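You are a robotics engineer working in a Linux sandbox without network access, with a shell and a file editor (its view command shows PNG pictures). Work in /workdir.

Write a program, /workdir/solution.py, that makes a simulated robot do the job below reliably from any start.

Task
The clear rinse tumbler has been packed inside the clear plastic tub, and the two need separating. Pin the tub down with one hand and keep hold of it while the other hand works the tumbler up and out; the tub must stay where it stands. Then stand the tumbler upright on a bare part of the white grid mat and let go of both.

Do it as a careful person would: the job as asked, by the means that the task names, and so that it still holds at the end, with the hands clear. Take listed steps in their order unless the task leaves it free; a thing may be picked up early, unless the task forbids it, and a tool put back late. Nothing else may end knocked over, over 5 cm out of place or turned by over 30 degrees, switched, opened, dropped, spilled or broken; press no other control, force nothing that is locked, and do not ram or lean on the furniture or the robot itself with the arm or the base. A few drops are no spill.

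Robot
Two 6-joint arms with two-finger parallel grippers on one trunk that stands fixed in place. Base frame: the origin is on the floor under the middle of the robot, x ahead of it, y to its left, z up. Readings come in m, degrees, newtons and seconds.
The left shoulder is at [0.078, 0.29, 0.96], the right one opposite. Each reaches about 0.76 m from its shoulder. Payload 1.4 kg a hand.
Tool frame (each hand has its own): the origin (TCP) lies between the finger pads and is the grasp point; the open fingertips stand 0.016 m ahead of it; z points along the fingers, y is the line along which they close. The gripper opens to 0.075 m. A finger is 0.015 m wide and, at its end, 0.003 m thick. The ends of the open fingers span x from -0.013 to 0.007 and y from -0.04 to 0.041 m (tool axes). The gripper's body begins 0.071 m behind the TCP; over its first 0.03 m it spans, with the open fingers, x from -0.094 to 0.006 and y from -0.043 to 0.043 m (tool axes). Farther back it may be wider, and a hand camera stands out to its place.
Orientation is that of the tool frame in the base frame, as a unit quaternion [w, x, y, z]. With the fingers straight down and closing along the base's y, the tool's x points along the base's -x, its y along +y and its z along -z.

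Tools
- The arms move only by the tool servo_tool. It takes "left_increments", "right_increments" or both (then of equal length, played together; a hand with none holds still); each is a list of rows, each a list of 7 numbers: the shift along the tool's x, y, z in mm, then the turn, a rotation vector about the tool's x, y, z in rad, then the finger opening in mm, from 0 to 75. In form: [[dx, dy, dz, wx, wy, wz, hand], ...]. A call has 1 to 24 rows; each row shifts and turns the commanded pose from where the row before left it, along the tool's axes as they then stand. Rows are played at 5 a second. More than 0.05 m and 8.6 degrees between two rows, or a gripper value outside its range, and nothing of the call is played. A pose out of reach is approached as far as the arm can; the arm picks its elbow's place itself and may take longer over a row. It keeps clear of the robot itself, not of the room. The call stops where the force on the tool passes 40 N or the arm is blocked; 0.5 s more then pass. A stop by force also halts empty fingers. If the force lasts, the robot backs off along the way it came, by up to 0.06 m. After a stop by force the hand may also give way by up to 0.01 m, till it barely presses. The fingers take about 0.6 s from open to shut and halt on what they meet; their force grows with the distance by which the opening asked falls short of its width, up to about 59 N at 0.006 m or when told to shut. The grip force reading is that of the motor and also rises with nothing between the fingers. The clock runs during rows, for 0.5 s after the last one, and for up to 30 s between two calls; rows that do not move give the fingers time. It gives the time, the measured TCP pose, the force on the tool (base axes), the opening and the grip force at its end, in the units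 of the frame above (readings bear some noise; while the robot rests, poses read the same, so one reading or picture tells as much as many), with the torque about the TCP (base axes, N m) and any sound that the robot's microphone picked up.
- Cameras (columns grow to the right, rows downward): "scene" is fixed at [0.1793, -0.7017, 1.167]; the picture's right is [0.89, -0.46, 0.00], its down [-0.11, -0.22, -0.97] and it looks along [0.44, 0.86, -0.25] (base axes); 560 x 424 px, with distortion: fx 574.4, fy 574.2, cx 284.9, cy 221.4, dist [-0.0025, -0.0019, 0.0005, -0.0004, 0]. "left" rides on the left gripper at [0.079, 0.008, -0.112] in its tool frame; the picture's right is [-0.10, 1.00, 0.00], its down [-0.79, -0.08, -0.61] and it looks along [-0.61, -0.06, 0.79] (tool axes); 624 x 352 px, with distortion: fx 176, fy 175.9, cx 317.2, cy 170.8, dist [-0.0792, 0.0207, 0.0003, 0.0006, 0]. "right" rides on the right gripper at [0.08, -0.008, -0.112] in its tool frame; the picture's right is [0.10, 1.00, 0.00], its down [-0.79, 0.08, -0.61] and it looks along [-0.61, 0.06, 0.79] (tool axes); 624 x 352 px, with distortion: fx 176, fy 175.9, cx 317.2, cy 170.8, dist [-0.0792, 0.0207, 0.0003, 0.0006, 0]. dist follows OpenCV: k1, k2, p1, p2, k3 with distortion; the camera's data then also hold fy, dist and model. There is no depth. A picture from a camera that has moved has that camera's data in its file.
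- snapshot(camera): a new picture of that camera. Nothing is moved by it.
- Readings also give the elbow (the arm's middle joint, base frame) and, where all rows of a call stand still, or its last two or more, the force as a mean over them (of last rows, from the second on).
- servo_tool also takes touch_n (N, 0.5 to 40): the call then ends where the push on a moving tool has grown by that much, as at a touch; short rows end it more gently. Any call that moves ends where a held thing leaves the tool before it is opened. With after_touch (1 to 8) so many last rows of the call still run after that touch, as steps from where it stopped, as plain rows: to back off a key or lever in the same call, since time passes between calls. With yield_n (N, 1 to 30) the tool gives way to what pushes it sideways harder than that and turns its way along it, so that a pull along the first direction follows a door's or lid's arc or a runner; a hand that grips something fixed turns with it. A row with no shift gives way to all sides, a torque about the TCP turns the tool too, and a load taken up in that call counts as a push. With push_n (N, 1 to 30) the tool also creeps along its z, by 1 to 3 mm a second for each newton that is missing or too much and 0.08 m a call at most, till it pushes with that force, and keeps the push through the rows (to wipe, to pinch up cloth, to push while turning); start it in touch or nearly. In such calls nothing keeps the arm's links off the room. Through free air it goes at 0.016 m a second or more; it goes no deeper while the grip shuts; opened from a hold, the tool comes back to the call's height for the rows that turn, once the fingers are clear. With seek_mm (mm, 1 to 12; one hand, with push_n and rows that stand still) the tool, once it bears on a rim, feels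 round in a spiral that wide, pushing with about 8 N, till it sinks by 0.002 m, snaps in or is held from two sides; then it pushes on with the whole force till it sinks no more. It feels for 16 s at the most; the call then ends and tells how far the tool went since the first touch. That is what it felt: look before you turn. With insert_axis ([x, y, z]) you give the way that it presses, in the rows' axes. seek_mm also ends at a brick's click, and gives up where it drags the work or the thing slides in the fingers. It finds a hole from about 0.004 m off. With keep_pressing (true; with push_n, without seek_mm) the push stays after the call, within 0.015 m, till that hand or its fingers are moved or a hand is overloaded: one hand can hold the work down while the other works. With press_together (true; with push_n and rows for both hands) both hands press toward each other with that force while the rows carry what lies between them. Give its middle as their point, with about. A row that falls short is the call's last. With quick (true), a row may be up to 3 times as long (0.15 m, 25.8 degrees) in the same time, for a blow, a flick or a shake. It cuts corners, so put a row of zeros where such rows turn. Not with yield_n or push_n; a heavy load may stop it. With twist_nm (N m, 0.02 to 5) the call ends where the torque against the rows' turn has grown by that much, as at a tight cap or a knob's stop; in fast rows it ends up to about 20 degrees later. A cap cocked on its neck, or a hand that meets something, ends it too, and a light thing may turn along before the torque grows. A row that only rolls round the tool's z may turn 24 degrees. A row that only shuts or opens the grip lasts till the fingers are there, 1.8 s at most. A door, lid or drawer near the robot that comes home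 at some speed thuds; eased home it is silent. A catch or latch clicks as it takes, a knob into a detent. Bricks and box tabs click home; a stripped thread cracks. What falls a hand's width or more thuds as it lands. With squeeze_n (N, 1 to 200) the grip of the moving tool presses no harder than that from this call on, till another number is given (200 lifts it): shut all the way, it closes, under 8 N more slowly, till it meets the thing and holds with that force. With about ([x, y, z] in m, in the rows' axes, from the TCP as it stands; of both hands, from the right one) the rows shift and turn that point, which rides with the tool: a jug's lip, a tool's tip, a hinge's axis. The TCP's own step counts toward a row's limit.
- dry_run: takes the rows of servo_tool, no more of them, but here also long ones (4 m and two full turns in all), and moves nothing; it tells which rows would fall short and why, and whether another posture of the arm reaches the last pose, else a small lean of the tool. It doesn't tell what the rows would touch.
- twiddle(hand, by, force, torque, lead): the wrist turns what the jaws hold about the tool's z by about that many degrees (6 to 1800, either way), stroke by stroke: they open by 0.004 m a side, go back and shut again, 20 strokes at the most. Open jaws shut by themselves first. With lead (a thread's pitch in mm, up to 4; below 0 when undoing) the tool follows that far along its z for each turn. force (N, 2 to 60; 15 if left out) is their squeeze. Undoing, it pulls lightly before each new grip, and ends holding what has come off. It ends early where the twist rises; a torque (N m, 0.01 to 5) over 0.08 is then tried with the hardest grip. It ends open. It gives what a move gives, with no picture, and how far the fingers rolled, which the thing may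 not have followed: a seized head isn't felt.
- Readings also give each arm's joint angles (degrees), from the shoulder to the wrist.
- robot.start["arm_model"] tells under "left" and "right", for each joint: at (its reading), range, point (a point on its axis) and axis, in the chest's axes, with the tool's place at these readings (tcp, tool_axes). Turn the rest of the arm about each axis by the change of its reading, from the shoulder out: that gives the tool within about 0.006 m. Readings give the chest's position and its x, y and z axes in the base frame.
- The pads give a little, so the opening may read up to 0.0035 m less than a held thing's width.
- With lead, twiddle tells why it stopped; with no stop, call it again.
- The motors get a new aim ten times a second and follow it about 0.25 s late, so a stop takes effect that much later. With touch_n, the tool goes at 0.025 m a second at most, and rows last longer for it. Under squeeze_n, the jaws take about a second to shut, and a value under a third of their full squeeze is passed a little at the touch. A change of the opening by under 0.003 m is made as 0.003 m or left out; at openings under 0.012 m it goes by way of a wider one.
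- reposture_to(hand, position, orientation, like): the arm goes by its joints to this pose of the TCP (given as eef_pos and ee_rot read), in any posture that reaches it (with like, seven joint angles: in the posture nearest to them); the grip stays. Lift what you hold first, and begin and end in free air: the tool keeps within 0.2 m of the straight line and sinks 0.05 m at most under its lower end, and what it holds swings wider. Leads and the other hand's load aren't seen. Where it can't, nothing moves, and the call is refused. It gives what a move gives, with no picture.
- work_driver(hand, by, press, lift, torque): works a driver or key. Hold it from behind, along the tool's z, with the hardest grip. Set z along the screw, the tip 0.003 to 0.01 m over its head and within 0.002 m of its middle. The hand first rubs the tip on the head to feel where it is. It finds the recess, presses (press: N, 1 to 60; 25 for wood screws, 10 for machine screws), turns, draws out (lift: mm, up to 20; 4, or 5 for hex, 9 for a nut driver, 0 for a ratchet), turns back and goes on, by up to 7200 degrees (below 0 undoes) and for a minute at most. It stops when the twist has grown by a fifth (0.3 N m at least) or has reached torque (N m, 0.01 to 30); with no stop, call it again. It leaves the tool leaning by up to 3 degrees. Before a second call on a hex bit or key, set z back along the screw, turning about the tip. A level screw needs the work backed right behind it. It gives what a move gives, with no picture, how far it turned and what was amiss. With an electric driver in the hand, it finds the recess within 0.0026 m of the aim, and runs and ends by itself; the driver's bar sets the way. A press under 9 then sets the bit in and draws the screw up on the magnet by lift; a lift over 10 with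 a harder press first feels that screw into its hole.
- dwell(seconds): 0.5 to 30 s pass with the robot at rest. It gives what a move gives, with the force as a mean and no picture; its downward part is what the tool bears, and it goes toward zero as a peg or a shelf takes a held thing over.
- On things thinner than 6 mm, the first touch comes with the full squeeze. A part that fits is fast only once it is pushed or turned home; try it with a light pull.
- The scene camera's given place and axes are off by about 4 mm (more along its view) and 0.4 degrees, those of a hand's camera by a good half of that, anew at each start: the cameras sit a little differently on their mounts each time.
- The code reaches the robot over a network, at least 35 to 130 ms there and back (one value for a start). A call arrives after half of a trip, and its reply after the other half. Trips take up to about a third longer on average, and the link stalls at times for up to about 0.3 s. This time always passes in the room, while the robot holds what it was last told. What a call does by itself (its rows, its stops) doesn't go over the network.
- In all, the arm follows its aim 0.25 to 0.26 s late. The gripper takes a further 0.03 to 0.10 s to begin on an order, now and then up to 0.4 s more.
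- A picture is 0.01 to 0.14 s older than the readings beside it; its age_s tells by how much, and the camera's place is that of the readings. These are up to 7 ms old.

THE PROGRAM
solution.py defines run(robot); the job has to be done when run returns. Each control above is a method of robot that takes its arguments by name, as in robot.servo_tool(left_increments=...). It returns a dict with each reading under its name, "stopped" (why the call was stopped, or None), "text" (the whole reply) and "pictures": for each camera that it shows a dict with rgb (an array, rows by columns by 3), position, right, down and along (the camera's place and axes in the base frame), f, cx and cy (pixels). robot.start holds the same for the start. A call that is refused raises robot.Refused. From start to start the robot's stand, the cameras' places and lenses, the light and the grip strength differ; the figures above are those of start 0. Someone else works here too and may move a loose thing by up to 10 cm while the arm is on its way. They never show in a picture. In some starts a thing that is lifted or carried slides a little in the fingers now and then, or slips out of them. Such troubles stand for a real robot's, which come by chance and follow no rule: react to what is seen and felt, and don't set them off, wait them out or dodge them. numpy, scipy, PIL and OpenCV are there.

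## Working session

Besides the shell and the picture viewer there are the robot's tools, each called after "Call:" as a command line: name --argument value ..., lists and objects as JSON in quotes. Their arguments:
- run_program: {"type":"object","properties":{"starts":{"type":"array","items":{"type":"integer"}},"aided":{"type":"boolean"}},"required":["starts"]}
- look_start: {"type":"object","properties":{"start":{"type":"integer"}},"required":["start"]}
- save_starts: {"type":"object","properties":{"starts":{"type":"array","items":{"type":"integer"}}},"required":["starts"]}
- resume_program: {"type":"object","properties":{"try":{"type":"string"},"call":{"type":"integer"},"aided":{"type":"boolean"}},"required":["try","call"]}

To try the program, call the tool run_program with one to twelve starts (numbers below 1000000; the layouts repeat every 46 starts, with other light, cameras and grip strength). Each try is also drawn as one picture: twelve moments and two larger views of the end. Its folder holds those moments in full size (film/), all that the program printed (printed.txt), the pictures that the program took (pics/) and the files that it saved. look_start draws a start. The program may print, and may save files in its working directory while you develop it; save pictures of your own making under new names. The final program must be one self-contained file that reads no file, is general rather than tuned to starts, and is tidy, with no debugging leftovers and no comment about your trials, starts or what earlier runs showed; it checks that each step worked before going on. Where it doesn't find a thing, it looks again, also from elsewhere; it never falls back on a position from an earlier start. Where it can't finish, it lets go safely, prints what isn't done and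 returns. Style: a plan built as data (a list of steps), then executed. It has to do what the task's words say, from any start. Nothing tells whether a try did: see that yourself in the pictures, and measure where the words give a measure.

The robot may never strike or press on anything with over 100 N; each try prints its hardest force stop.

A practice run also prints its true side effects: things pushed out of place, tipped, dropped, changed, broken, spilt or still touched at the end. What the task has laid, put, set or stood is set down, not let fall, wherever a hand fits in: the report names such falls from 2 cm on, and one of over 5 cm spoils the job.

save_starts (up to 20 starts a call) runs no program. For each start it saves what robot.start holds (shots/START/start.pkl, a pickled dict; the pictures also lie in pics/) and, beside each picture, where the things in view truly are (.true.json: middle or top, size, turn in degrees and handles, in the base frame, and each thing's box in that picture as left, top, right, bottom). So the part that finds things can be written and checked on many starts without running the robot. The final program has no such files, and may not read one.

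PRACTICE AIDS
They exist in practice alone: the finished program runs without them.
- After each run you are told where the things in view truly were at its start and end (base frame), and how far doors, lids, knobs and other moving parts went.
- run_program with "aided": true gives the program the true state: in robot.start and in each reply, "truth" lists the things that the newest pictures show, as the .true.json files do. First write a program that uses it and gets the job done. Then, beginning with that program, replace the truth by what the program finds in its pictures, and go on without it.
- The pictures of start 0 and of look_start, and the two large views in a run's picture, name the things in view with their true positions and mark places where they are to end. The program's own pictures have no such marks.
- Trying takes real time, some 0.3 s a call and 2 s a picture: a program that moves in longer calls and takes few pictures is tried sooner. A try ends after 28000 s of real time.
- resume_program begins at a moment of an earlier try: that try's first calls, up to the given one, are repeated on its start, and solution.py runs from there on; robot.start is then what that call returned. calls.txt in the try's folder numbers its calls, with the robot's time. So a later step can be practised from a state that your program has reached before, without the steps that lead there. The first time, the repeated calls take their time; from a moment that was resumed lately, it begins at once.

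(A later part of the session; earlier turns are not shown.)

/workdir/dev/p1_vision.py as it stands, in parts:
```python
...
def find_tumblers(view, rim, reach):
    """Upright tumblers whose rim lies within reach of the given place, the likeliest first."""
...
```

View /workdir/view/m.png

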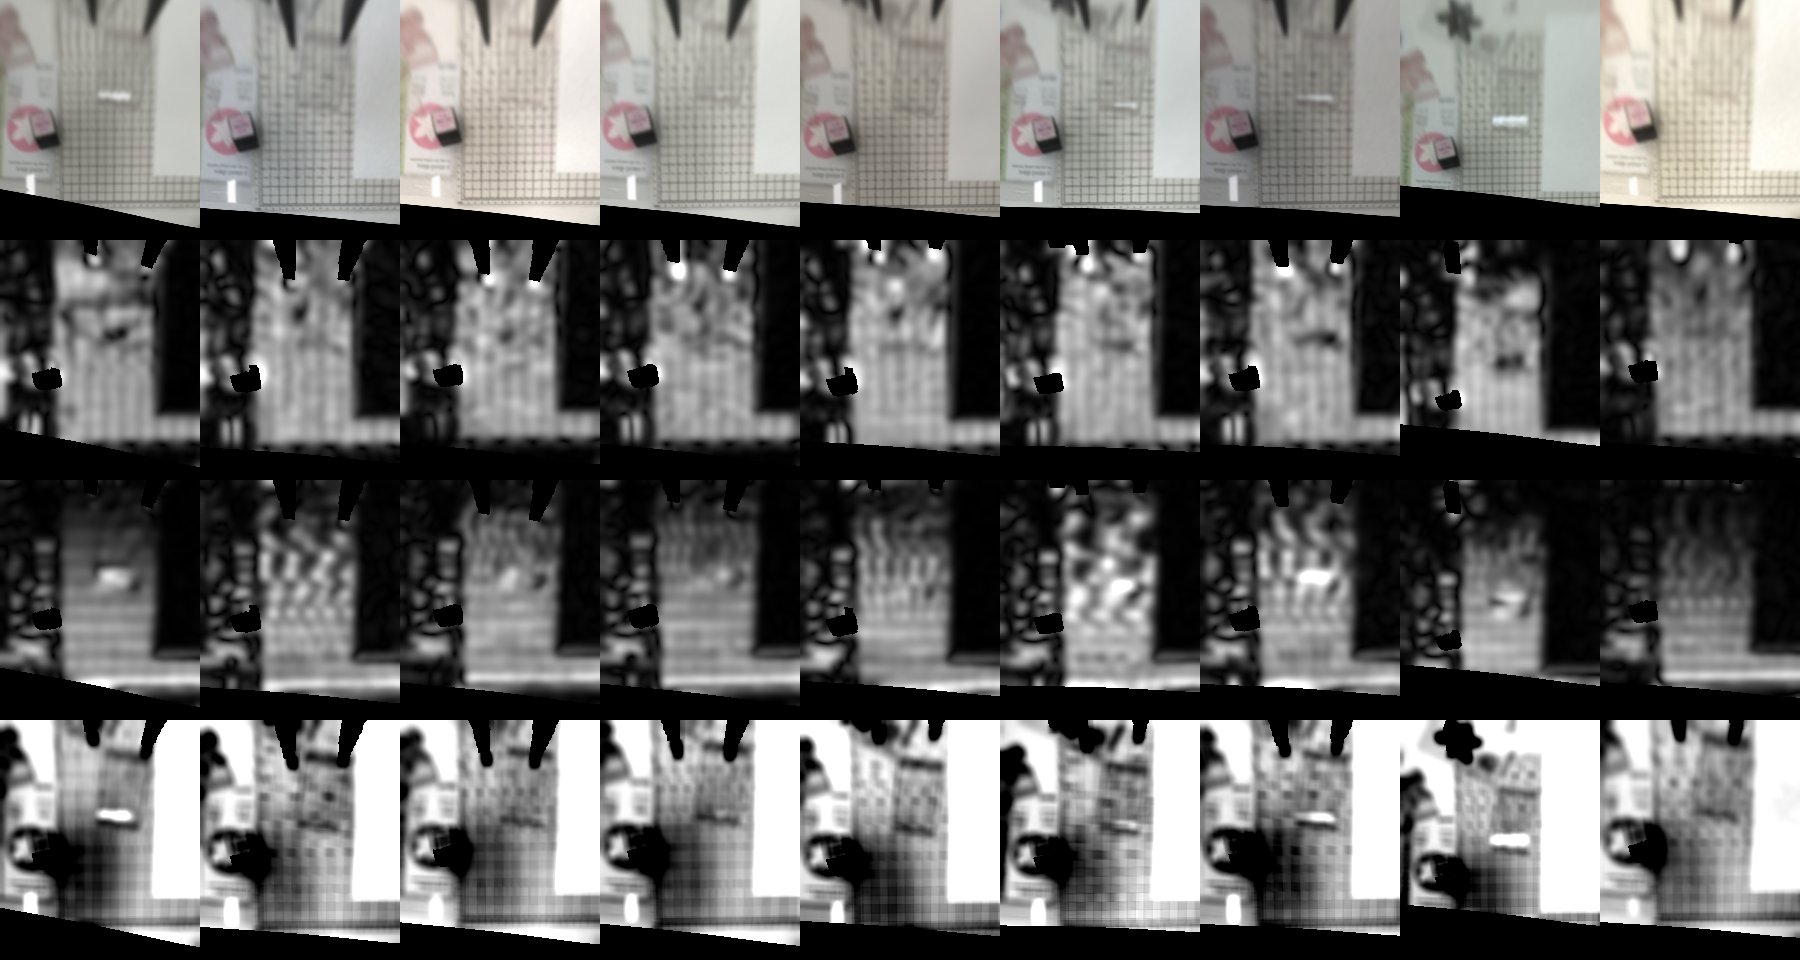

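```bash
cd /workdir; ls; ls dev runs; wc -l dev/*.py; cat dev/p1_vision.py
```

```text
dev
pics
runs
shots
solution.py
start0
view
dev:
c007.pkl
data.py
e1.py
e2.py
e3.py
e4.py
geo.py
kin.py
lib0.py
mont.py
p1_vision.py
t1.py
t2.py
t3.py
t4.py
t5.py
t6.py
t7.py
t8.py
vis.py

runs:
004_start4
005_start14
006_start1
006_start2
006_start5
007_start100
007_start101
007_start102
007_start103
007_start104
007_start105
007_start106
007_start107
007_start108
007_start109
    9 dev/data.py
   18 dev/e1.py
   41 dev/e2.py
   22 dev/e3.py
   18 dev/e4.py
   23 dev/geo.py
   27 dev/kin.py
   52 dev/lib0.py
   14 dev/mont.py
  416 dev/p1_vision.py
   15 dev/t1.py
   21 dev/t2.py
   24 dev/t3.py
   20 dev/t4.py
   31 dev/t5.py
   16 dev/t6.py
   17 dev/t7.py
   33 dev/t8.py
  189 dev/vis.py
 1006 total
"""Take the clear tumbler out of the clear tub and stand it on a bare part of the grid mat.

One hand pinches the tub's free end wall and presses it onto the table. The other pinches the
tumbler's wall, draws it out and sets it down. Each hand steers by its own camera, which is first
levelled on the straight edges of the room, because the wrist is not quite where it reads.
Lengths are in metres and angles in radians.
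"""
from collections import namedtuple

import cv2
import numpy as np
from scipy import ndimage
from scipy.optimize import least_squares
from scipy.spatial.transform import Rotation

UP = np.array([0.0, 0.0, 1.0])
TABLE_Z = 0.76

RIM_RADIUS = 0.0385
TUMBLER_HEIGHT = 0.092
FOOT_RADIUS = 0.035
FLOOR_RING_RADIUS = 0.032       # the line where the tumbler's floor meets its wall
FLOOR_RING_DEPTH = 0.082        # below the rim
TUMBLER_TAPER = np.radians(3)
TUMBLER_WEIGHT = 3.0

TUB_HEIGHT = 0.061
TUB_FLOOR = 0.005
TUB_HALF_LENGTH, TUB_HALF_WIDTH = 0.081, 0.045
TUB_END_WALL = 0.076            # from the tub's middle to the middle of an end wall, at the top
TUB_TAPER = np.radians(5)

GRID_PITCH = 0.0127
MAT_THICKNESS = 0.002


# ---------------------------------------------------------------------------------- geometry

def turn(vector):
    """Rotation matrix of a rotation vector."""
    return cv2.Rodrigues(np.asarray(vector, float))[0]


def turn_of(matrix):
    return Rotation.from_matrix(matrix).as_rotvec()


def unit(vectors):
    vectors = np.asarray(vectors, float)
    return vectors / np.maximum(np.linalg.norm(vectors, axis=-1, keepdims=True), 1e-12)


def turn_between(a, b):
    """The least rotation that takes the unit vector a to b."""
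    return turn(unit(np.cross(a, b)) * np.arccos(np.clip(a @ b, -1, 1)))


def flat(vector):
    return np.array([vector[0], vector[1], 0.0])


def circle(centre, radius, count, axis=UP):
    angle = np.arange(count) * 2 * np.pi / count
    points = np.stack([np.cos(angle), np.sin(angle), np.zeros(count)], 1)
    return np.asarray(centre)[..., None, :] + radius * points @ turn_between(UP, axis).T


def rounded_box(half_length, half_width, corner, height, count):
    angle = np.linspace(0, np.pi / 2, 12)
    arc = np.stack([half_length - corner + corner * np.cos(angle),
                    half_width - corner + corner * np.sin(angle)], 1)
    loop = np.vstack([arc, arc[::-1] * [-1, 1], -arc, arc[::-1] * [1, -1], arc[:1]])
    along = np.r_[0, np.cumsum(np.linalg.norm(np.diff(loop, axis=0), axis=1))]
    at = np.linspace(0, along[-1], count, endpoint=False)
    return np.stack([np.interp(at, along, loop[:, 0]), np.interp(at, along, loop[:, 1]),
                     np.full(count, height)], 1)


def loop_normals(loop):
    """Unit normals of closed 2-D loops; outward if a loop runs anticlockwise."""
    tangent = np.roll(loop, -1, -2) - np.roll(loop, 1, -2)
    return unit(np.stack([tangent[..., 1], -tangent[..., 0]], -1))


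# ---------------------------------------------------------------------------------- pictures

def sample(image, pixels):
    return ndimage.map_coordinates(image, [pixels[..., 1], pixels[..., 0]], order=1, mode="nearest")


def smooth(image, sigma):
    return cv2.GaussianBlur(image.astype(np.float32), (0, 0), sigma)


def smooth_over(image, mask, sigma):
    return smooth(image * mask, sigma) / np.maximum(smooth(mask, sigma), 1e-3)


class View:
    """A picture and the camera that took it."""

    def __init__(self, picture):
        self.rgb = np.ascontiguousarray(picture["rgb"])
        self.grey = cv2.cvtColor(self.rgb, cv2.COLOR_RGB2GRAY).astype(np.float32)
        self.tone = np.log(self.grey + 12)
        self.position = np.array(picture["position"], float)
        axes = np.column_stack([picture["right"], picture["down"], picture["along"]])
        self.axes = Rotation.from_matrix(axes).as_matrix()
        self.focal = np.array([picture["f"], picture.get("fy", picture["f"])], float)
        self.middle = np.array([picture["cx"], picture["cy"]], float)
        self.lens = np.array(picture.get("dist", np.zeros(5)), float)
        soft = smooth(self.grey, 1.0)
        black = (soft < 0.42 * np.percentile(soft, 75)).astype(np.uint8)
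        black = cv2.morphologyEx(black, cv2.MORPH_OPEN, np.ones((5, 5), np.uint8))
        self.unhidden = 1 - cv2.dilate(black, np.ones((5, 5), np.uint8)).astype(np.float32)

    def distortion(self, x, y):
        k1, k2, p1, p2, k3 = self.lens
        r2 = np.minimum(x * x + y * y, 9)
        return (1 + r2 * (k1 + r2 * (k2 + r2 * k3)),
                2 * p1 * x * y + p2 * (r2 + 2 * x * x), p1 * (r2 + 2 * y * y) + 2 * p2 * x * y)

    def project(self, points):
        local = (np.asarray(points, float) - self.position) @ self.axes
        depth = np.maximum(local[..., 2], 1e-3)
        x, y = local[..., 0] / depth, local[..., 1] / depth
        scale, dx, dy = self.distortion(x, y)
        return np.stack([x * scale + dx, y * scale + dy], -1) * self.focal + self.middle

    def rays(self, pixels):
        seen = (np.asarray(pixels, float) - self.middle) / self.focal
        x, y = seen[..., 0], seen[..., 1]
        for _ in range(12):
            scale, dx, dy = self.distortion(x, y)
            x, y = (seen[..., 0] - dx) / scale, (seen[..., 1] - dy) / scale
        return unit(np.stack([x, y, np.ones_like(x)], -1)) @ self.axes.T

    def inside(self, pixels):
        size = np.array(self.grey.shape[::-1])
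        return ((pixels > 2) & (pixels < size - 3)).all(-1)

    def visible(self, pixels):
        """1 where the picture shows the room, 0 outside it or on black things such as the hands."""
        return self.inside(pixels) * sample(self.unhidden, pixels)

    def swing(self, rotation, pivot):
        self.axes = rotation @ self.axes
        self.position = pivot + rotation @ (self.position - pivot)

    def plan(self, z, centre, reach, step):
        """A square grid of points on a level plane, and where they lie in the picture."""
        offsets = np.arange(-reach, reach, step)
        x, y = np.meshgrid(centre[0] + offsets, centre[1] + offsets, indexing="ij")
        points = np.stack([x, y, np.full_like(x, z)], -1)
        return points, self.project(points)


class Edges:
    """The straight edges in a view; most of them run along the room's three axes."""

    def __init__(self, view):
        large = cv2.resize(view.grey, None, fx=2, fy=2, interpolation=cv2.INTER_CUBIC)
        large = np.clip(large * 200 / np.percentile(large, 85), 0, 255).astype(np.uint8)
        found = cv2.createLineSegmentDetector(cv2.LSD_REFINE_STD, 0.8, 0.8, 1.0).detect(large)[0]
        ends = np.zeros((0, 2, 2)) if found is None else (found.reshape(-1, 2, 2) + 0.5) / 2 - 0.5
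        length = np.linalg.norm(ends[:, 1] - ends[:, 0], axis=1)
        keep = (length > 8) & (view.visible(ends.mean(1)) > 0.99)
        rays = view.rays(ends[keep])
        self.length = length[keep]
        self.normal = unit(np.cross(rays[:, 0], rays[:, 1]))
        self.sight = unit(rays.sum(1))

    def misfit(self, axes):
        """Angle between each edge and each of the axes (columns), as the camera sees them."""
        sine = np.sqrt(1 - np.minimum((self.sight @ axes) ** 2, 0.99))
        return self.normal @ axes / sine

    def support(self, axes, slack):
        misfit = np.abs(self.misfit(axes)).min(1) / np.hypot(0.7 / self.length, slack)
        return np.sum(np.sqrt(self.length) / (1 + misfit ** 2))

    def room_axes(self):
        choices = [turn(UP * yaw) for yaw in np.radians(np.arange(-45, 45, 0.25))]
        return max(choices, key=lambda axes: self.support(axes[:, :2], 0.01))

    def camera_skew(self, room, guess):
        """The rotation of the camera that lines the edges up with the room."""
        def refine(skew):
            rows = np.arange(len(self.length))
            for slack in np.repeat([0.05, 0.03, 0.015, 0.008, 0.004, 0.003, 0.003], 2):
                misfit = self.misfit(turn(-skew) @ room)
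                pick = rows, np.abs(misfit).argmin(1)
                slope = np.stack([(self.misfit(turn(-skew - nudge) @ room) - misfit)[pick] / 1e-4
                                  for nudge in 1e-4 * np.eye(3)], 1)
                sigma = np.hypot(0.35 / self.length, slack)
                weight = 1 / sigma ** 2 / (1 + (misfit[pick] / sigma / 2) ** 2) ** 2
                prior = 1 / 0.06 ** 2
                skew = skew - np.linalg.solve(slope.T * weight @ slope + prior * np.eye(3),
                                              slope.T * weight @ misfit[pick] + prior * (skew - start))
            return skew

        start = turn_of(guess)
        fits = [refine(start + nudge) for nudge in np.vstack([np.zeros(3), 0.07 * np.eye(3), -0.07 * np.eye(3)])]
        return turn(max(fits, key=lambda skew: self.support(turn(-skew) @ room, 0.007)))


# ---------------------------------------------------------------------------------- the tumbler

class Tumbler(namedtuple("Tumbler", "rim axis score")):
    """rim: middle of the opening; axis: from the foot to the opening."""

    @property
    def foot(self):
        return self.rim - TUMBLER_HEIGHT * self.axis

    @property
    def lean(self):
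        return np.arccos(np.clip(self.axis[2], -1, 1))


def darkness(tone, pixels, normals):
    """How much darker a line is than the darker of its two sides."""
    sides = np.minimum(sample(tone, pixels + 2.8 * normals), sample(tone, pixels - 2.8 * normals))
    return sides - sample(tone, pixels)


def ring_score(view, tone, rings, shifts=(0,)):
    pixels = view.project(rings)
    normals = loop_normals(pixels)
    dark = np.max([darkness(tone, pixels + shift * normals, normals) for shift in shifts], 0)
    return (np.clip(dark / 0.2, -0.2, 1) * view.inside(pixels)).mean(-1)


def trace_ring(view, tone, ring, reach):
    """The darkest line within reach pixels of a ring: its points, their normals and weights."""
    pixels = view.project(ring)
    normals = loop_normals(pixels)
    shifts = np.arange(-reach, reach + 0.01, 0.25)
    across = normals[:, None]
    probes = pixels[:, None] + shifts[:, None] * across
    dark = darkness(tone, probes, across)
    valley = (sample(tone, probes + 2.5 * across) + sample(tone, probes - 2.5 * across)) / 2 - sample(tone, probes)
    best = (dark + valley).argmax(1)
    pick = np.arange(len(ring)), best
    found = (dark[pick] > 0.06) & (best > 0) & (best < len(shifts) - 1) & view.inside(pixels)
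    return probes[pick], normals, np.clip(dark[pick] / 0.25, 0, 1) * found


def fit_tumbler(view, rim, axis=UP, may_lean=False, reach=4):
    """Pull a tumbler onto the dark lines of its rim and, if it may lean, of its floor."""
    tone = smooth(view.tone, 0.7)
    frame = turn_between(UP, axis)

    def rings(state):
        leaning = frame @ turn([state[3], state[4], 0]) @ UP
        shapes = [circle(state[:3], RIM_RADIUS, 96, leaning)]
        if may_lean:
            shapes.append(circle(state[:3] - FLOOR_RING_DEPTH * leaning, FLOOR_RING_RADIUS, 48, leaning))
        return shapes

    def misfit(state, traces):
        gaps = [((view.project(ring) - points) * normals).sum(1) * weight
                for ring, (points, normals, weight) in zip(rings(state), traces)]
        return np.concatenate(gaps + [state[3:] * (3 if may_lean else 1e3)])

    state = np.r_[rim, 0, 0]
    for limit in (reach, 2.5, 1.5):
        traces = [trace_ring(view, tone, ring, limit) for ring in rings(state)]
        if np.count_nonzero(traces[0][2]) < 15:
            return Tumbler(state[:3], axis, 0.0)
        state = least_squares(misfit, state, args=(traces,), loss="cauchy", f_scale=0.4,
                              x_scale=[1e-3] * 3 + [1e-2] * 2, max_nfev=15).x
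    score = ring_score(view, smooth(view.tone, 0.9), rings(state)[0])
    return Tumbler(state[:3], frame @ turn([state[3], state[4], 0]) @ UP, float(score))


def find_tumblers(view, rim, reach):
    """Upright tumblers whose rim lies within reach of the given place, the likeliest first."""
    tone = smooth(view.tone, 0.9)
    closed = cv2.morphologyEx(tone, cv2.MORPH_CLOSE, cv2.getStructuringElement(cv2.MORPH_ELLIPSE, (7, 7)))
    lines = np.clip((closed - tone) / 0.2, 0, 1)
    step = 0.002
    off_rim = np.hypot(*np.meshgrid(*[np.arange(-26, 27) * step] * 2)) - RIM_RADIUS
    on, beside = np.exp(-0.5 * (off_rim / step) ** 2), np.exp(-0.5 * ((np.abs(off_rim) - 0.007) / step) ** 2)
    kernel = (on / on.sum() - 0.6 * beside / beside.sum()).astype(np.float32)
    seeds = []
    for rise in (-0.02, -0.01, 0, 0.01, 0.02):
        points, pixels = view.plan(rim[2] + rise, rim, reach + RIM_RADIUS, step)
        match = cv2.filter2D(sample(lines, pixels) * view.inside(pixels), -1, kernel,
                             borderType=cv2.BORDER_CONSTANT)
        peaks = match == cv2.dilate(match, np.ones((7, 7), np.uint8))
        seeds.extend(points[peaks][np.argsort(-match[peaks])[:8]])
    seeds = np.array(seeds)
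    scores = ring_score(view, tone, circle(seeds, RIM_RADIUS, 48), (-1.5, 0, 1.5))
    fits = [fit_tumbler(view, seed) for seed in seeds[np.argsort(-scores)[:6]]]
    kept = []
    for fit in sorted(fits, key=lambda fit: -fit.score):
        new = all(np.linalg.norm(fit.rim - other.rim) > 0.02 for other in kept)
        if new and fit.score > 0.35 and abs(fit.rim[2] - rim[2]) < 0.035:
            kept.append(fit)
    return kept


# ---------------------------------------------------------------------------------- the tub

Tub = namedtuple("Tub", "foot length_axis score")
TUB_RIM_LINE = rounded_box(TUB_HALF_LENGTH, TUB_HALF_WIDTH, 0.027, TUB_HEIGHT - 0.001, 110)
TUB_FOOT_LINE = rounded_box(0.070, 0.034, 0.020, 0.002, 90)


def tub_scores(view, tone, poses, z, half_step):
    """For poses (x, y, yaw): how much of the tub's outline is darker inside than outside."""
    total = count = 0
    cos, sin = np.cos(poses[:, 2:]), np.sin(poses[:, 2:])
    for line in (TUB_RIM_LINE, TUB_FOOT_LINE):
        x = poses[:, :1] + cos * line[:, 0] - sin * line[:, 1]
        y = poses[:, 1:2] + sin * line[:, 0] + cos * line[:, 1]
        points = np.stack([x, y, np.full_like(x, z + line[0, 2])], -1)
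        pixels = view.project(points)
        outward = -loop_normals(pixels)
        step = sample(tone, pixels + half_step * outward) - sample(tone, pixels - half_step * outward)
        weight = view.visible(pixels)
        if line is TUB_FOOT_LINE:
            weight *= (loop_normals(points[..., :2]) * (view.position - points)[..., :2]).sum(-1) > 0.02
        total = total + (np.tanh(step / 0.05) * weight).sum(1)
        count = count + weight.sum(1)
    return total / np.maximum(count, 100)


def fit_tub(view, foot, length_axis, reach=0.004):
    tone = smooth(view.tone, 0.8)
    pose = np.array([foot[0], foot[1], np.arctan2(length_axis[1], length_axis[0])])
    nudges = np.stack(np.meshgrid(*[np.linspace(-1, 1, 5)] * 3), -1).reshape(-1, 3) * [reach, reach, 0.05]
    for scale in (1, 0.5, 0.25, 0.12):
        poses = pose + scale * nudges
        scores = tub_scores(view, tone, poses, foot[2], 1.3)
        pose = poses[scores.argmax()]
    return Tub(np.array([pose[0], pose[1], foot[2]]), turn(UP * pose[2])[:, 0], float(scores.max()))


def find_tub_round(view, tumbler):
    """The tub that the tumbler stands in; its length axis points to the end that has room."""
    z = tumbler.foot[2] - TUB_FLOOR
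    yaw, offset = [grid.ravel() for grid in np.meshgrid(np.radians(np.arange(0, 360, 4)),
                                                        np.arange(0, 0.043, 0.003))]
    poses = np.stack([tumbler.rim[0] + offset * np.cos(yaw), tumbler.rim[1] + offset * np.sin(yaw), yaw], 1)
    scores = tub_scores(view, smooth(view.tone, 1.2), poses, z, 2.0)
    fits = [fit_tub(view, [x, y, z], turn(UP * yaw)[:, 0]) for x, y, yaw in poses[np.argsort(-scores)[:3]]]
    return max(fits, key=lambda tub: tub.score)


# ---------------------------------------------------------------------------------- the mat

class Mat:
    """The grid mat as one view shows it: its height and how much bare grid lies round each point."""

    STEP = 0.0015

    def __init__(self, view, centre, reach):
        self.rectify(view, centre[2], centre, reach)
        wave = self.grid_wave(0.2)
        z = view.position[2] - (view.position[2] - centre[2]) * GRID_PITCH * np.linalg.norm(wave)
        self.rectify(view, z, centre, reach)
        wave = self.grid_wave(0.03)
        self.z = z

        strength = []
        for direction in (wave, np.array([-wave[1], wave[0]])):
            phase = 2 * np.pi * self.points[..., :2] @ direction
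            parts = [smooth_over(self.lines * part, self.seen, 0.007 / self.STEP)
                     for part in (np.cos(phase), np.sin(phase))]
            strength.append(2 * np.hypot(*parts))
        strength = np.maximum(*strength) * self.seen
        typical = cv2.erode(strength, np.ones((20, 20), np.uint8)).max()
        grid = strength > max(0.55 * typical, 0.012)

        cell = (round(GRID_PITCH / self.STEP),) * 2
        shade = cv2.blur(self.tone * self.seen, cell) / np.maximum(cv2.blur(self.seen, cell), 1e-3)
        plain = grid
        for _ in range(4):
            self.blotch = shade - smooth_over(shade, plain, 0.016 / self.STEP)
            plain = grid & (np.abs(self.blotch) < 0.04)
        self.grid = grid
        self.bare = plain
        self.room = ndimage.distance_transform_edt(np.pad(self.bare, 1))[1:-1, 1:-1] * self.STEP

    def rectify(self, view, z, centre, reach):
        self.points, pixels = view.plan(z, centre, reach, self.STEP)
        self.seen = (view.visible(pixels) > 0.99).astype(np.float32)
        self.tone = sample(view.tone, pixels)
        detail = self.tone - smooth_over(self.tone, self.seen, 0.004 / self.STEP)
        self.lines = np.clip(detail, -0.12, 0.12) * self.seen

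    def grid_wave(self, tolerance):
        """Wave vector (1/m) of the strongest set of lines that are about a grid pitch apart."""
        size = 1024
        power = np.abs(np.fft.rfft2(self.lines, (size, size)))
        waves = np.stack(np.meshgrid(np.fft.fftfreq(size, self.STEP), np.fft.rfftfreq(size, self.STEP),
                                     indexing="ij"), -1)
        power *= np.abs(np.linalg.norm(waves, axis=-1) * GRID_PITCH - 1) < tolerance
        peak = waves.reshape(-1, 2)[power.argmax()]
        weight = np.maximum(power - 0.7 * power.max(), 0) * (np.linalg.norm(waves - peak, axis=-1) < 6)
        return np.tensordot(weight, waves, 2) / weight.sum() if weight.any() else np.array([0, 1 / GRID_PITCH])

    def room_at(self, point):
        index = np.round((point[:2] - self.points[0, 0, :2]) / self.STEP).astype(int)
        return self.room[tuple(index)] if (index >= 0).all() and (index < self.room.shape).all() else 0.0

    def places(self, near, least_room):
        """Bare places, the best first: much room round them and, second to that, close to near."""
        merit = np.minimum(self.room, 0.062) - 0.08 * np.linalg.norm(self.points[..., :2] - near[:2], axis=-1)
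        merit[self.room < least_room] = -np.inf
        while np.isfinite(merit.max()):
            best = self.points[np.unravel_index(merit.argmax(), merit.shape)]
            yield best
            merit[np.linalg.norm(self.points - best, axis=-1) < 0.015] = -np.inf
```

```bash
cd /workdir/dev; cat lib0.py; cat e4.py; cat kin.py; cat data.py; cat t8.py; cat mont.py geo.py
```

```text
import numpy as np, pickle, time
from scipy.spatial.transform import Rotation as Rot
np.set_printoptions(precision=4,suppress=True,linewidth=160)
DOWN=np.array([[-1.,0,0],[0,1,0],[0,0,-1]])
def q2R(q): return Rot.from_quat([q[1],q[2],q[3],q[0]]).as_matrix()
def rv(v): return Rot.from_rotvec(v).as_matrix()
def lg(R): return Rot.from_matrix(R).as_rotvec()
def ori(tilt,yaw=0,roll=0): return rv([0,0,np.radians(yaw)])@rv([np.radians(roll),0,0])@rv([0,-np.radians(tilt),0])@DOWN
LOG=[]
import builtins
_F=[]
def print(*a):
    if not _F: _F.append(open("out.txt","w"))
    builtins.print(*a,file=_F[0],flush=True)
class Bot:
    def __init__(s,robot):
        s.r=robot;s.last=robot.start
        s.open={h:s.last[h+'_grip_width']*1000 for h in('left','right')};s.tg={}
    def pose(s,h): return np.array(s.last[h+'_eef_pos']),q2R(s.last[h+'_ee_rot'])
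    def rows(s,h,p,R,n,op=None):
        p0,R0=s.pose(h); w=lg(R0.T@R)/n; out=[];Rc=R0
        if op is not None: s.open[h]=op
        s.open[h]=min(75,max(0,s.open[h]))
        for i in range(n):
            out.append([*(Rc.T@(p-p0)/n*1000),*w,s.open[h]]);Rc=Rc@rv(w)
        s.tg[h]=(np.array(p,float),R)
        return [[float(x) for x in r] for r in out]
    def go(s,tag='',step=0.03,hold=1,**kw):
        T={h:kw.pop(h) for h in('left','right') if h in kw}
        n=1
        for h,t in T.items():
            p0,R0=s.pose(h)
            n=max(n,int(np.ceil(np.linalg.norm(t[0]-p0)/step)),int(np.ceil(np.linalg.norm(lg(R0.T@t[1]))/0.10)))
        a={h+'_increments':s.rows(h,np.array(t[0],float),t[1],n,t[2] if len(t)>2 else None)+[[0,0,0,0,0,0,s.open[h]]]*hold for h,t in T.items()}
        s.last=s.r.servo_tool(**a,**kw); s.show(tag,T); return s.last
    def rel(s,tag,h,d,op=None,**kw):
        p,R=s.pose(h);return s.go(tag,**{h:(p+np.array(d),R,op)},**kw)
    def show(s,tag,T=('left','right')):
        l=s.last
        print(f"[{tag}] t={l['time']} stopped={l['stopped']}",[(k,l[k]) for k in l if not(k.startswith(('left_','right_','chest','left joints','right joints')) or k in('time','stopped','text','truth','pictures'))])
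        for h in('left','right'):
            p,R=s.pose(h);tg=s.tg.get(h,(p,R))
            print('   ',h[0],p,'e',np.round((p-tg[0])*1000,1),np.round(np.degrees(lg(R@tg[1].T)),1),'F',l[h+'_force'],'w',l[h+'_grip_width'],'g',l[h+'_grasp_force'])
        LOG.append((tag,l))
    def snap(s,cs,tag=''):
        for c in cs.split():
            r=s.r.snapshot(camera=c);LOG.append((tag+':'+c,r))
        if 'truth' in r:
            print('      truth',[(t['name'][:3],t['centre'],t['yaw'],t['tilt']) for t in r['truth'] if t['name'] in('brush glass','box for scraps')])
        return r
def dump(): pickle.dump(LOG,open('log.pkl','wb'))
def thing(r,n): return [t for t in r['truth'] if t['name']==n][0]
def run(robot):
    b=Bot(robot);A=np.array
    g=np.array(thing(robot.start,'brush glass')['centre']);t=np.array(thing(robot.start,'box for scraps')['centre'])
    LOG.append(('start',robot.start))
    try:
        R=ori(27)
        z=lambda v:A([0,0,v])
        b.go('survey',left=(A([0.39,0.14,0.97]),ori(20),25),right=(A([0.39,-0.14,0.97]),ori(20),25))
        r=b.snap('left right scene','survey')
        b.go('mat',left=(A([t[0]+0.11,t[1]+0.205,0.91]),R),right=(A([t[0],t[1]-0.077,0.92]),R))
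        b.snap('left','mat');r=b.snap('right','hi')
        g=np.array(thing(r,'brush glass')['centre']);t=np.array(thing(r,'box for scraps')['centre'])
        L=A([g[0],g[1]+0.037,0]);T=A([t[0],t[1]-0.077,0])
        b.go('hi',left=(L+z(0.95),R),right=(T+z(0.86),R))
        b.snap('left','hi');b.snap('right','lo')
        b.go('lo',left=(L+z(0.89),R))
        b.snap('left scene','lo')
    finally: dump()
import numpy as np
from scipy.spatial.transform import Rotation as Rot
def rv(v): return Rot.from_rotvec(v).as_matrix()
def lg(R): return Rot.from_matrix(R).as_rotvec()
DOWN=np.array([[-1.,0,0],[0,1,0],[0,0,-1]])
class Kin:
    def __init__(s,st,h):
        m=st['arm_model'][h];s.j=[i for i in range(7) if np.linalg.norm(m['axis'][i])>0]
        C=np.array(st['chest axes']).T;c=np.array(st['chest position'])
        s.at=np.radians(m['at'])[s.j];s.lim=np.radians(m['range'])[s.j]
        s.pt=np.array(m['point'])[s.j]@C.T+c;s.ax=np.array(m['axis'])[s.j]@C.T
        s.ax/=np.linalg.norm(s.ax,axis=1)[:,None]
        s.tcp=C@np.array(m['tcp'])+c;s.R=Rot.from_matrix(C@np.array(m['tool_axes']).T).as_matrix()
    def fk(s,q):
        R=np.eye(3);t=np.zeros(3);A=[];P=[]
        for i in range(6):
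            A.append(R@s.ax[i]);P.append(R@s.pt[i]+t)
            Ri=rv(s.ax[i]*(q[i]-s.at[i]));t=t+R@(s.pt[i]-Ri@s.pt[i]);R=R@Ri
        p=R@s.tcp+t;A=np.array(A);P=np.array(P)
        return p,R@s.R,np.vstack([np.cross(A,p-P).T,A.T]),P
    def ik(s,p,R,q=None):
        q=(s.at if q is None else q).copy()
        for i in range(60):
            p0,R0,J,_=s.fk(q);e=np.r_[p-p0,lg(R@R0.T)]
            if np.linalg.norm(e)<1e-5:break
            d=np.linalg.solve(J.T@J+1e-4*np.eye(6),J.T@e);q+=d*min(1,0.3/np.abs(d).max())
        return q,np.linalg.norm(e)<1e-3,np.degrees(np.minimum(q-s.lim[:,0],s.lim[:,1]-q).min())
import pickle,glob,numpy as np
def load(run):
    out=[];last=None
    for tag,r in pickle.load(open(f'/workdir/runs/{run}/log.pkl','rb')):
        if 'left_eef_pos' in r: last=r
        for c,p in r.get('pictures',{}).items():
            out.append(dict(run=run,tag=tag.split(':')[0],cam=c,pic=p,read=last,truth={t['name']:t for t in r.get('truth',[])}))
    return out
def runs(pat): return sorted(p.split('/')[-1] for p in glob.glob('/workdir/runs/'+pat))
import sys,time;sys.path.insert(0,'/workdir/dev')
from p1_vision import *;from data import *;from mont import *
import p1_vision as V
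np.set_printoptions(precision=1,suppress=True,linewidth=200,sign=' ')
def mview(d):
    v=View(d['pic']);v.swing(Edges(v).camera_skew(np.eye(3),np.eye(3)),np.array(d['read'][d['cam']+'_eef_pos']));return v
def matim(m,pl):
    g=np.clip((m.tone-np.median(m.tone[m.grid]) if m.grid.any() else m.tone-5)*300+170,0,255)
    im=np.dstack([g]*3);im[~m.grid]*=[1,.6,.6];im[m.grid&~m.bare]*=[.5,.5,1];im=im.astype(np.uint8)
    if pl is not None:
        i=np.round((pl[:2]-m.points[0,0,:2])/m.STEP).astype(int);cv2.circle(im,(int(i[1]),int(i[0])),int(0.035/m.STEP),(0,200,0),1)
    return im[::-1,::-1]
if __name__=='__main__':
  ims=[];lab=[];FR=[]
  for run in runs('007*'):
    D=load(run);g=np.array(D[0]['truth']['brush glass']['centre']);g[2]=0.857;t=np.array(D[0]['truth']['box for scraps']['centre']);o=''
    for d in D:
        if d['cam']=='scene' or d['tag']=='start':continue
        v=mview(d)
        if d['cam']=='left' and d['tag'] in('survey','mat'):
            t0=time.time();c=np.array([0.58,0.1,0.762]) if d['tag']=='survey' else np.array([t[0]+0.13,t[1]+0.2,0.762]);m=Mat(v,c,0.25 if d['tag']=='survey' else 0.15)
            pl=next(m.places(g,0.03),None);ims.append(cv2.resize(matim(m,pl),(250,250),interpolation=cv2.INTER_AREA));lab.append(run[-3:])
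            o+=f" {d['tag']} z{m.z*1000-762:.0f} "+(f"{np.round((pl-t)[:2]*1000)} room {m.room_at(pl)*1000:.0f}" if pl is not None else 'none')+f' {time.time()-t0:.1f}s'
        if d['tag']=='mat':continue
        f=find_tumblers(v,g,0.25)[0];tb=find_tub_round(v,f);l=fit_tumbler(v,f.rim,may_lean=True)
        if d['tag']=='survey':o+=f' [{f.score:.2f} {tb.score:.2f} z{f.rim[2]*1000-857:.0f}]'
        P,N,W=trace_ring(v,smooth(v.tone,0.7),circle(f.rim-0.082*UP,0.032,96),3)
        FR.append((d['cam'],d['tag'],v,f.rim,P,N,W,np.degrees(l.axis[:2]),(l.rim-f.rim)*1000))
    print(run[-3:],o)
  for sel in [('left',),('right',),('left','right')]:
    r=least_squares(lambda x:np.concatenate([((v.project(circle(rim-x[0]*UP,x[1],96))-P)*N).sum(1)*W for c,t,v,rim,P,N,W,_,_ in FR if c in sel]),[0.082,0.032],loss='cauchy',f_scale=0.5,x_scale=1e-3).x;print(sel,r*1000)
  for k in sorted({f[:2] for f in FR}): a=np.array([np.r_[f[7],f[8]] for f in FR if f[:2]==k]);print(k,a.mean(0),a.std(0))
  save('m',montage(ims,7,lab))
import sys,pickle,numpy as np,cv2
def montage(ims,cols,labels=None):
    h=max(i.shape[0] for i in ims);w=max(i.shape[1] for i in ims)
    rows=(len(ims)+cols-1)//cols
    M=np.zeros((rows*h,cols*w,3),np.uint8)
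    for k,i in enumerate(ims):
        if i.ndim==2: i=np.dstack([i]*3)
        i=np.ascontiguousarray(i)
        if labels is not None:
            i=i.copy();cv2.putText(i,str(labels[k]),(4,16),0,0.55,(255,255,0),2)
        M[(k//cols)*h:(k//cols)*h+i.shape[0],(k%cols)*w:(k%cols)*w+i.shape[1]]=i
    return M
def save(name,im):
    cv2.imwrite('/workdir/view/'+name+'.png',im[...,::-1] if im.ndim==3 else im)
import numpy as np,cv2,pickle,json
def proj(p,P):
    P=np.asarray(P,float)-np.asarray(p['position'])
    z=P@np.asarray(p['along']);x=P@np.asarray(p['right'])/z;y=P@np.asarray(p['down'])/z
    k1,k2,p1,p2,k3=p['dist'];r2=x*x+y*y;k=1+r2*(k1+r2*(k2+r2*k3))
    u=p['f']*(x*k+2*p1*x*y+p2*(r2+2*x*x))+p['cx'];v=p['fy']*(y*k+p1*(r2+2*y*y)+2*p2*x*y)+p['cy']
    bad=(z<=0.01)|(r2>6)
    return np.stack([np.where(bad,-1e4,u),np.where(bad,-1e4,v)],-1)
def topdown(p,z,x0,x1,y0,y1,res=0.001):
    X,Y=np.meshgrid(np.arange(x1,x0,-res),np.arange(y1,y0,-res),indexing='ij')
    uv=proj(p,np.stack([X,Y,0*X+z],-1)).astype(np.float32)
    return cv2.remap(p['rgb'],uv[...,0],uv[...,1],cv2.INTER_CUBIC)
def start(s): return pickle.load(open(f'/workdir/shots/{s}/start.pkl','rb'))
def truth(s):
    t={}
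    for c in ['scene','left','right']:
        for x in json.load(open(f'/workdir/shots/{s}/pics/000_{c}.true.json'))['things']: t[x['name']]=x
    return t
def pic(run,name):
    d=f'/workdir/runs/{run}/pics/{name}'
    p=json.load(open(d+'.json'));p['rgb']=np.ascontiguousarray(cv2.imread(d+'.png')[...,::-1]);return p
def stretch(im,lo=2,hi=98):
    a,b=np.percentile(im,[lo,hi]);return np.clip((im.astype(float)-a)/(b-a)*255,0,255).astype(np.uint8)
```

```bash
cd /workdir/dev; python - <<'E'
import re
s=open('t8.py').read()
s=s.replace("f=find_tumblers(v,g,0.25)[0];tb","fs=find_tumblers(v,g,0.25)\n        if not fs: o+=f' NONE {d[\"cam\"]} {d[\"tag\"]}';continue\n        f=fs[0];tb")
s=s.replace("if d['tag']=='survey':o+=f' [{f.score:.2f} {tb.score:.2f} z{f.rim[2]*1000-857:.0f}]'","if d['tag'] in('survey','hi'):o+=f' [{f.score:.2f} {tb.score:.2f} z{f.rim[2]*1000-857:.0f}]'")
open('t8.py','w').write(s)
E
time python t8.py
```

```text
100  survey z1 [ 101.  208.] room 31 0.3s [0.56 0.80 z2] [0.85 0.79 z4] mat z5 [ 141.  175.] room 38 0.1s [0.76 0.82 z5] [0.83 0.63 z1] NONE right lo
101  survey z2 none 0.3s [0.73 0.84 z3] [0.74 0.74 z5] mat z7 none 0.1s [0.77 0.82 z5] [0.85 0.79 z7]
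102  survey z1 none 0.2s [0.65 0.67 z1] [0.68 0.61 z-1] mat z7 [ 150.  172.] room 39 0.1s [0.82 0.83 z-1] [0.85 0.76 z3]
103  survey z8 [ 126.  174.] room 40 0.2s [0.80 0.78 z8] [0.80 0.73 z6] mat z12 [ 166.  178.] room 41 0.2s [0.74 0.85 z6] [0.83 0.77 z11]
104  survey z4 none 0.2s [0.85 0.83 z2] [0.77 0.75 z-1] mat z3 none 0.2s [0.80 0.83 z-1] [0.88 0.79 z2]
105  survey z1 none 0.1s [0.72 0.77 z-3] [0.93 0.76 z2] mat z3 none 0.2s [0.84 0.85 z4] [0.89 0.81 z2]
106  survey z4 none 0.1s [0.75 0.72 z3] [0.86 0.81 z5] mat z14 [ 168.  173.] room 30 0.1s [0.76 0.84 z7] [0.91 0.69 z6]
107  survey z-4 none 0.2s [0.57 0.51 z-6] [0.72 0.69 z1] mat z-22 [ 141.  185.] room 42 0.2s [0.82 0.82 z1] [0.86 0.77 z-6]
108  survey z0 [ 135.  197.] room 35 0.2s [0.73 0.73 z-1] [0.92 0.65 z-0] mat z5 [ 166.  182.] room 46 0.1s [0.82 0.77 z-1] [0.76 0.70 z1]
109  survey z-1 none 0.2s [0.82 0.81 z-3] [0.77 0.76 z4] mat z-0 [ 156.  178.] room 37 0.2s [0.85 0.84 z4] [0.87 0.84 z-3]
('left',) [ 82.7  33.7]
('right',) [ 82.2  33.7]
('left', 'right') [ 82.4  33.7]
('left', 'hi') [-1.3  0.1  0.7 -0.4 -1. ] [ 0.2  0.4  0.4  0.1  0.3]
('left', 'lo') [-0.7  0.1  0.5 -0.3 -0.3] [ 0.3  0.2  0.3  0.1  0.2]
('left', 'survey') [-0.3 -0.1 -0.3  0.3  0.2] [ 0.5  0.7  0.8  0.8  0.8]
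('right', 'hi') [-0.9 -0.6  0.9  1.  -0.9] [ 0.3  0.1  0.2  0.2  0.2]
('right', 'lo') [-0.7 -0.3  0.5  0.5 -0. ] [ 0.2  0.1  0.4  0.2  0.2]
('right', 'survey') [-0.3 -0.2  0.3  0.3 -0.2] [ 0.7  0.6  1.   0.9  1.2]
real	0m34.843s
user	0m33.453s
sys	0m1.238s
```

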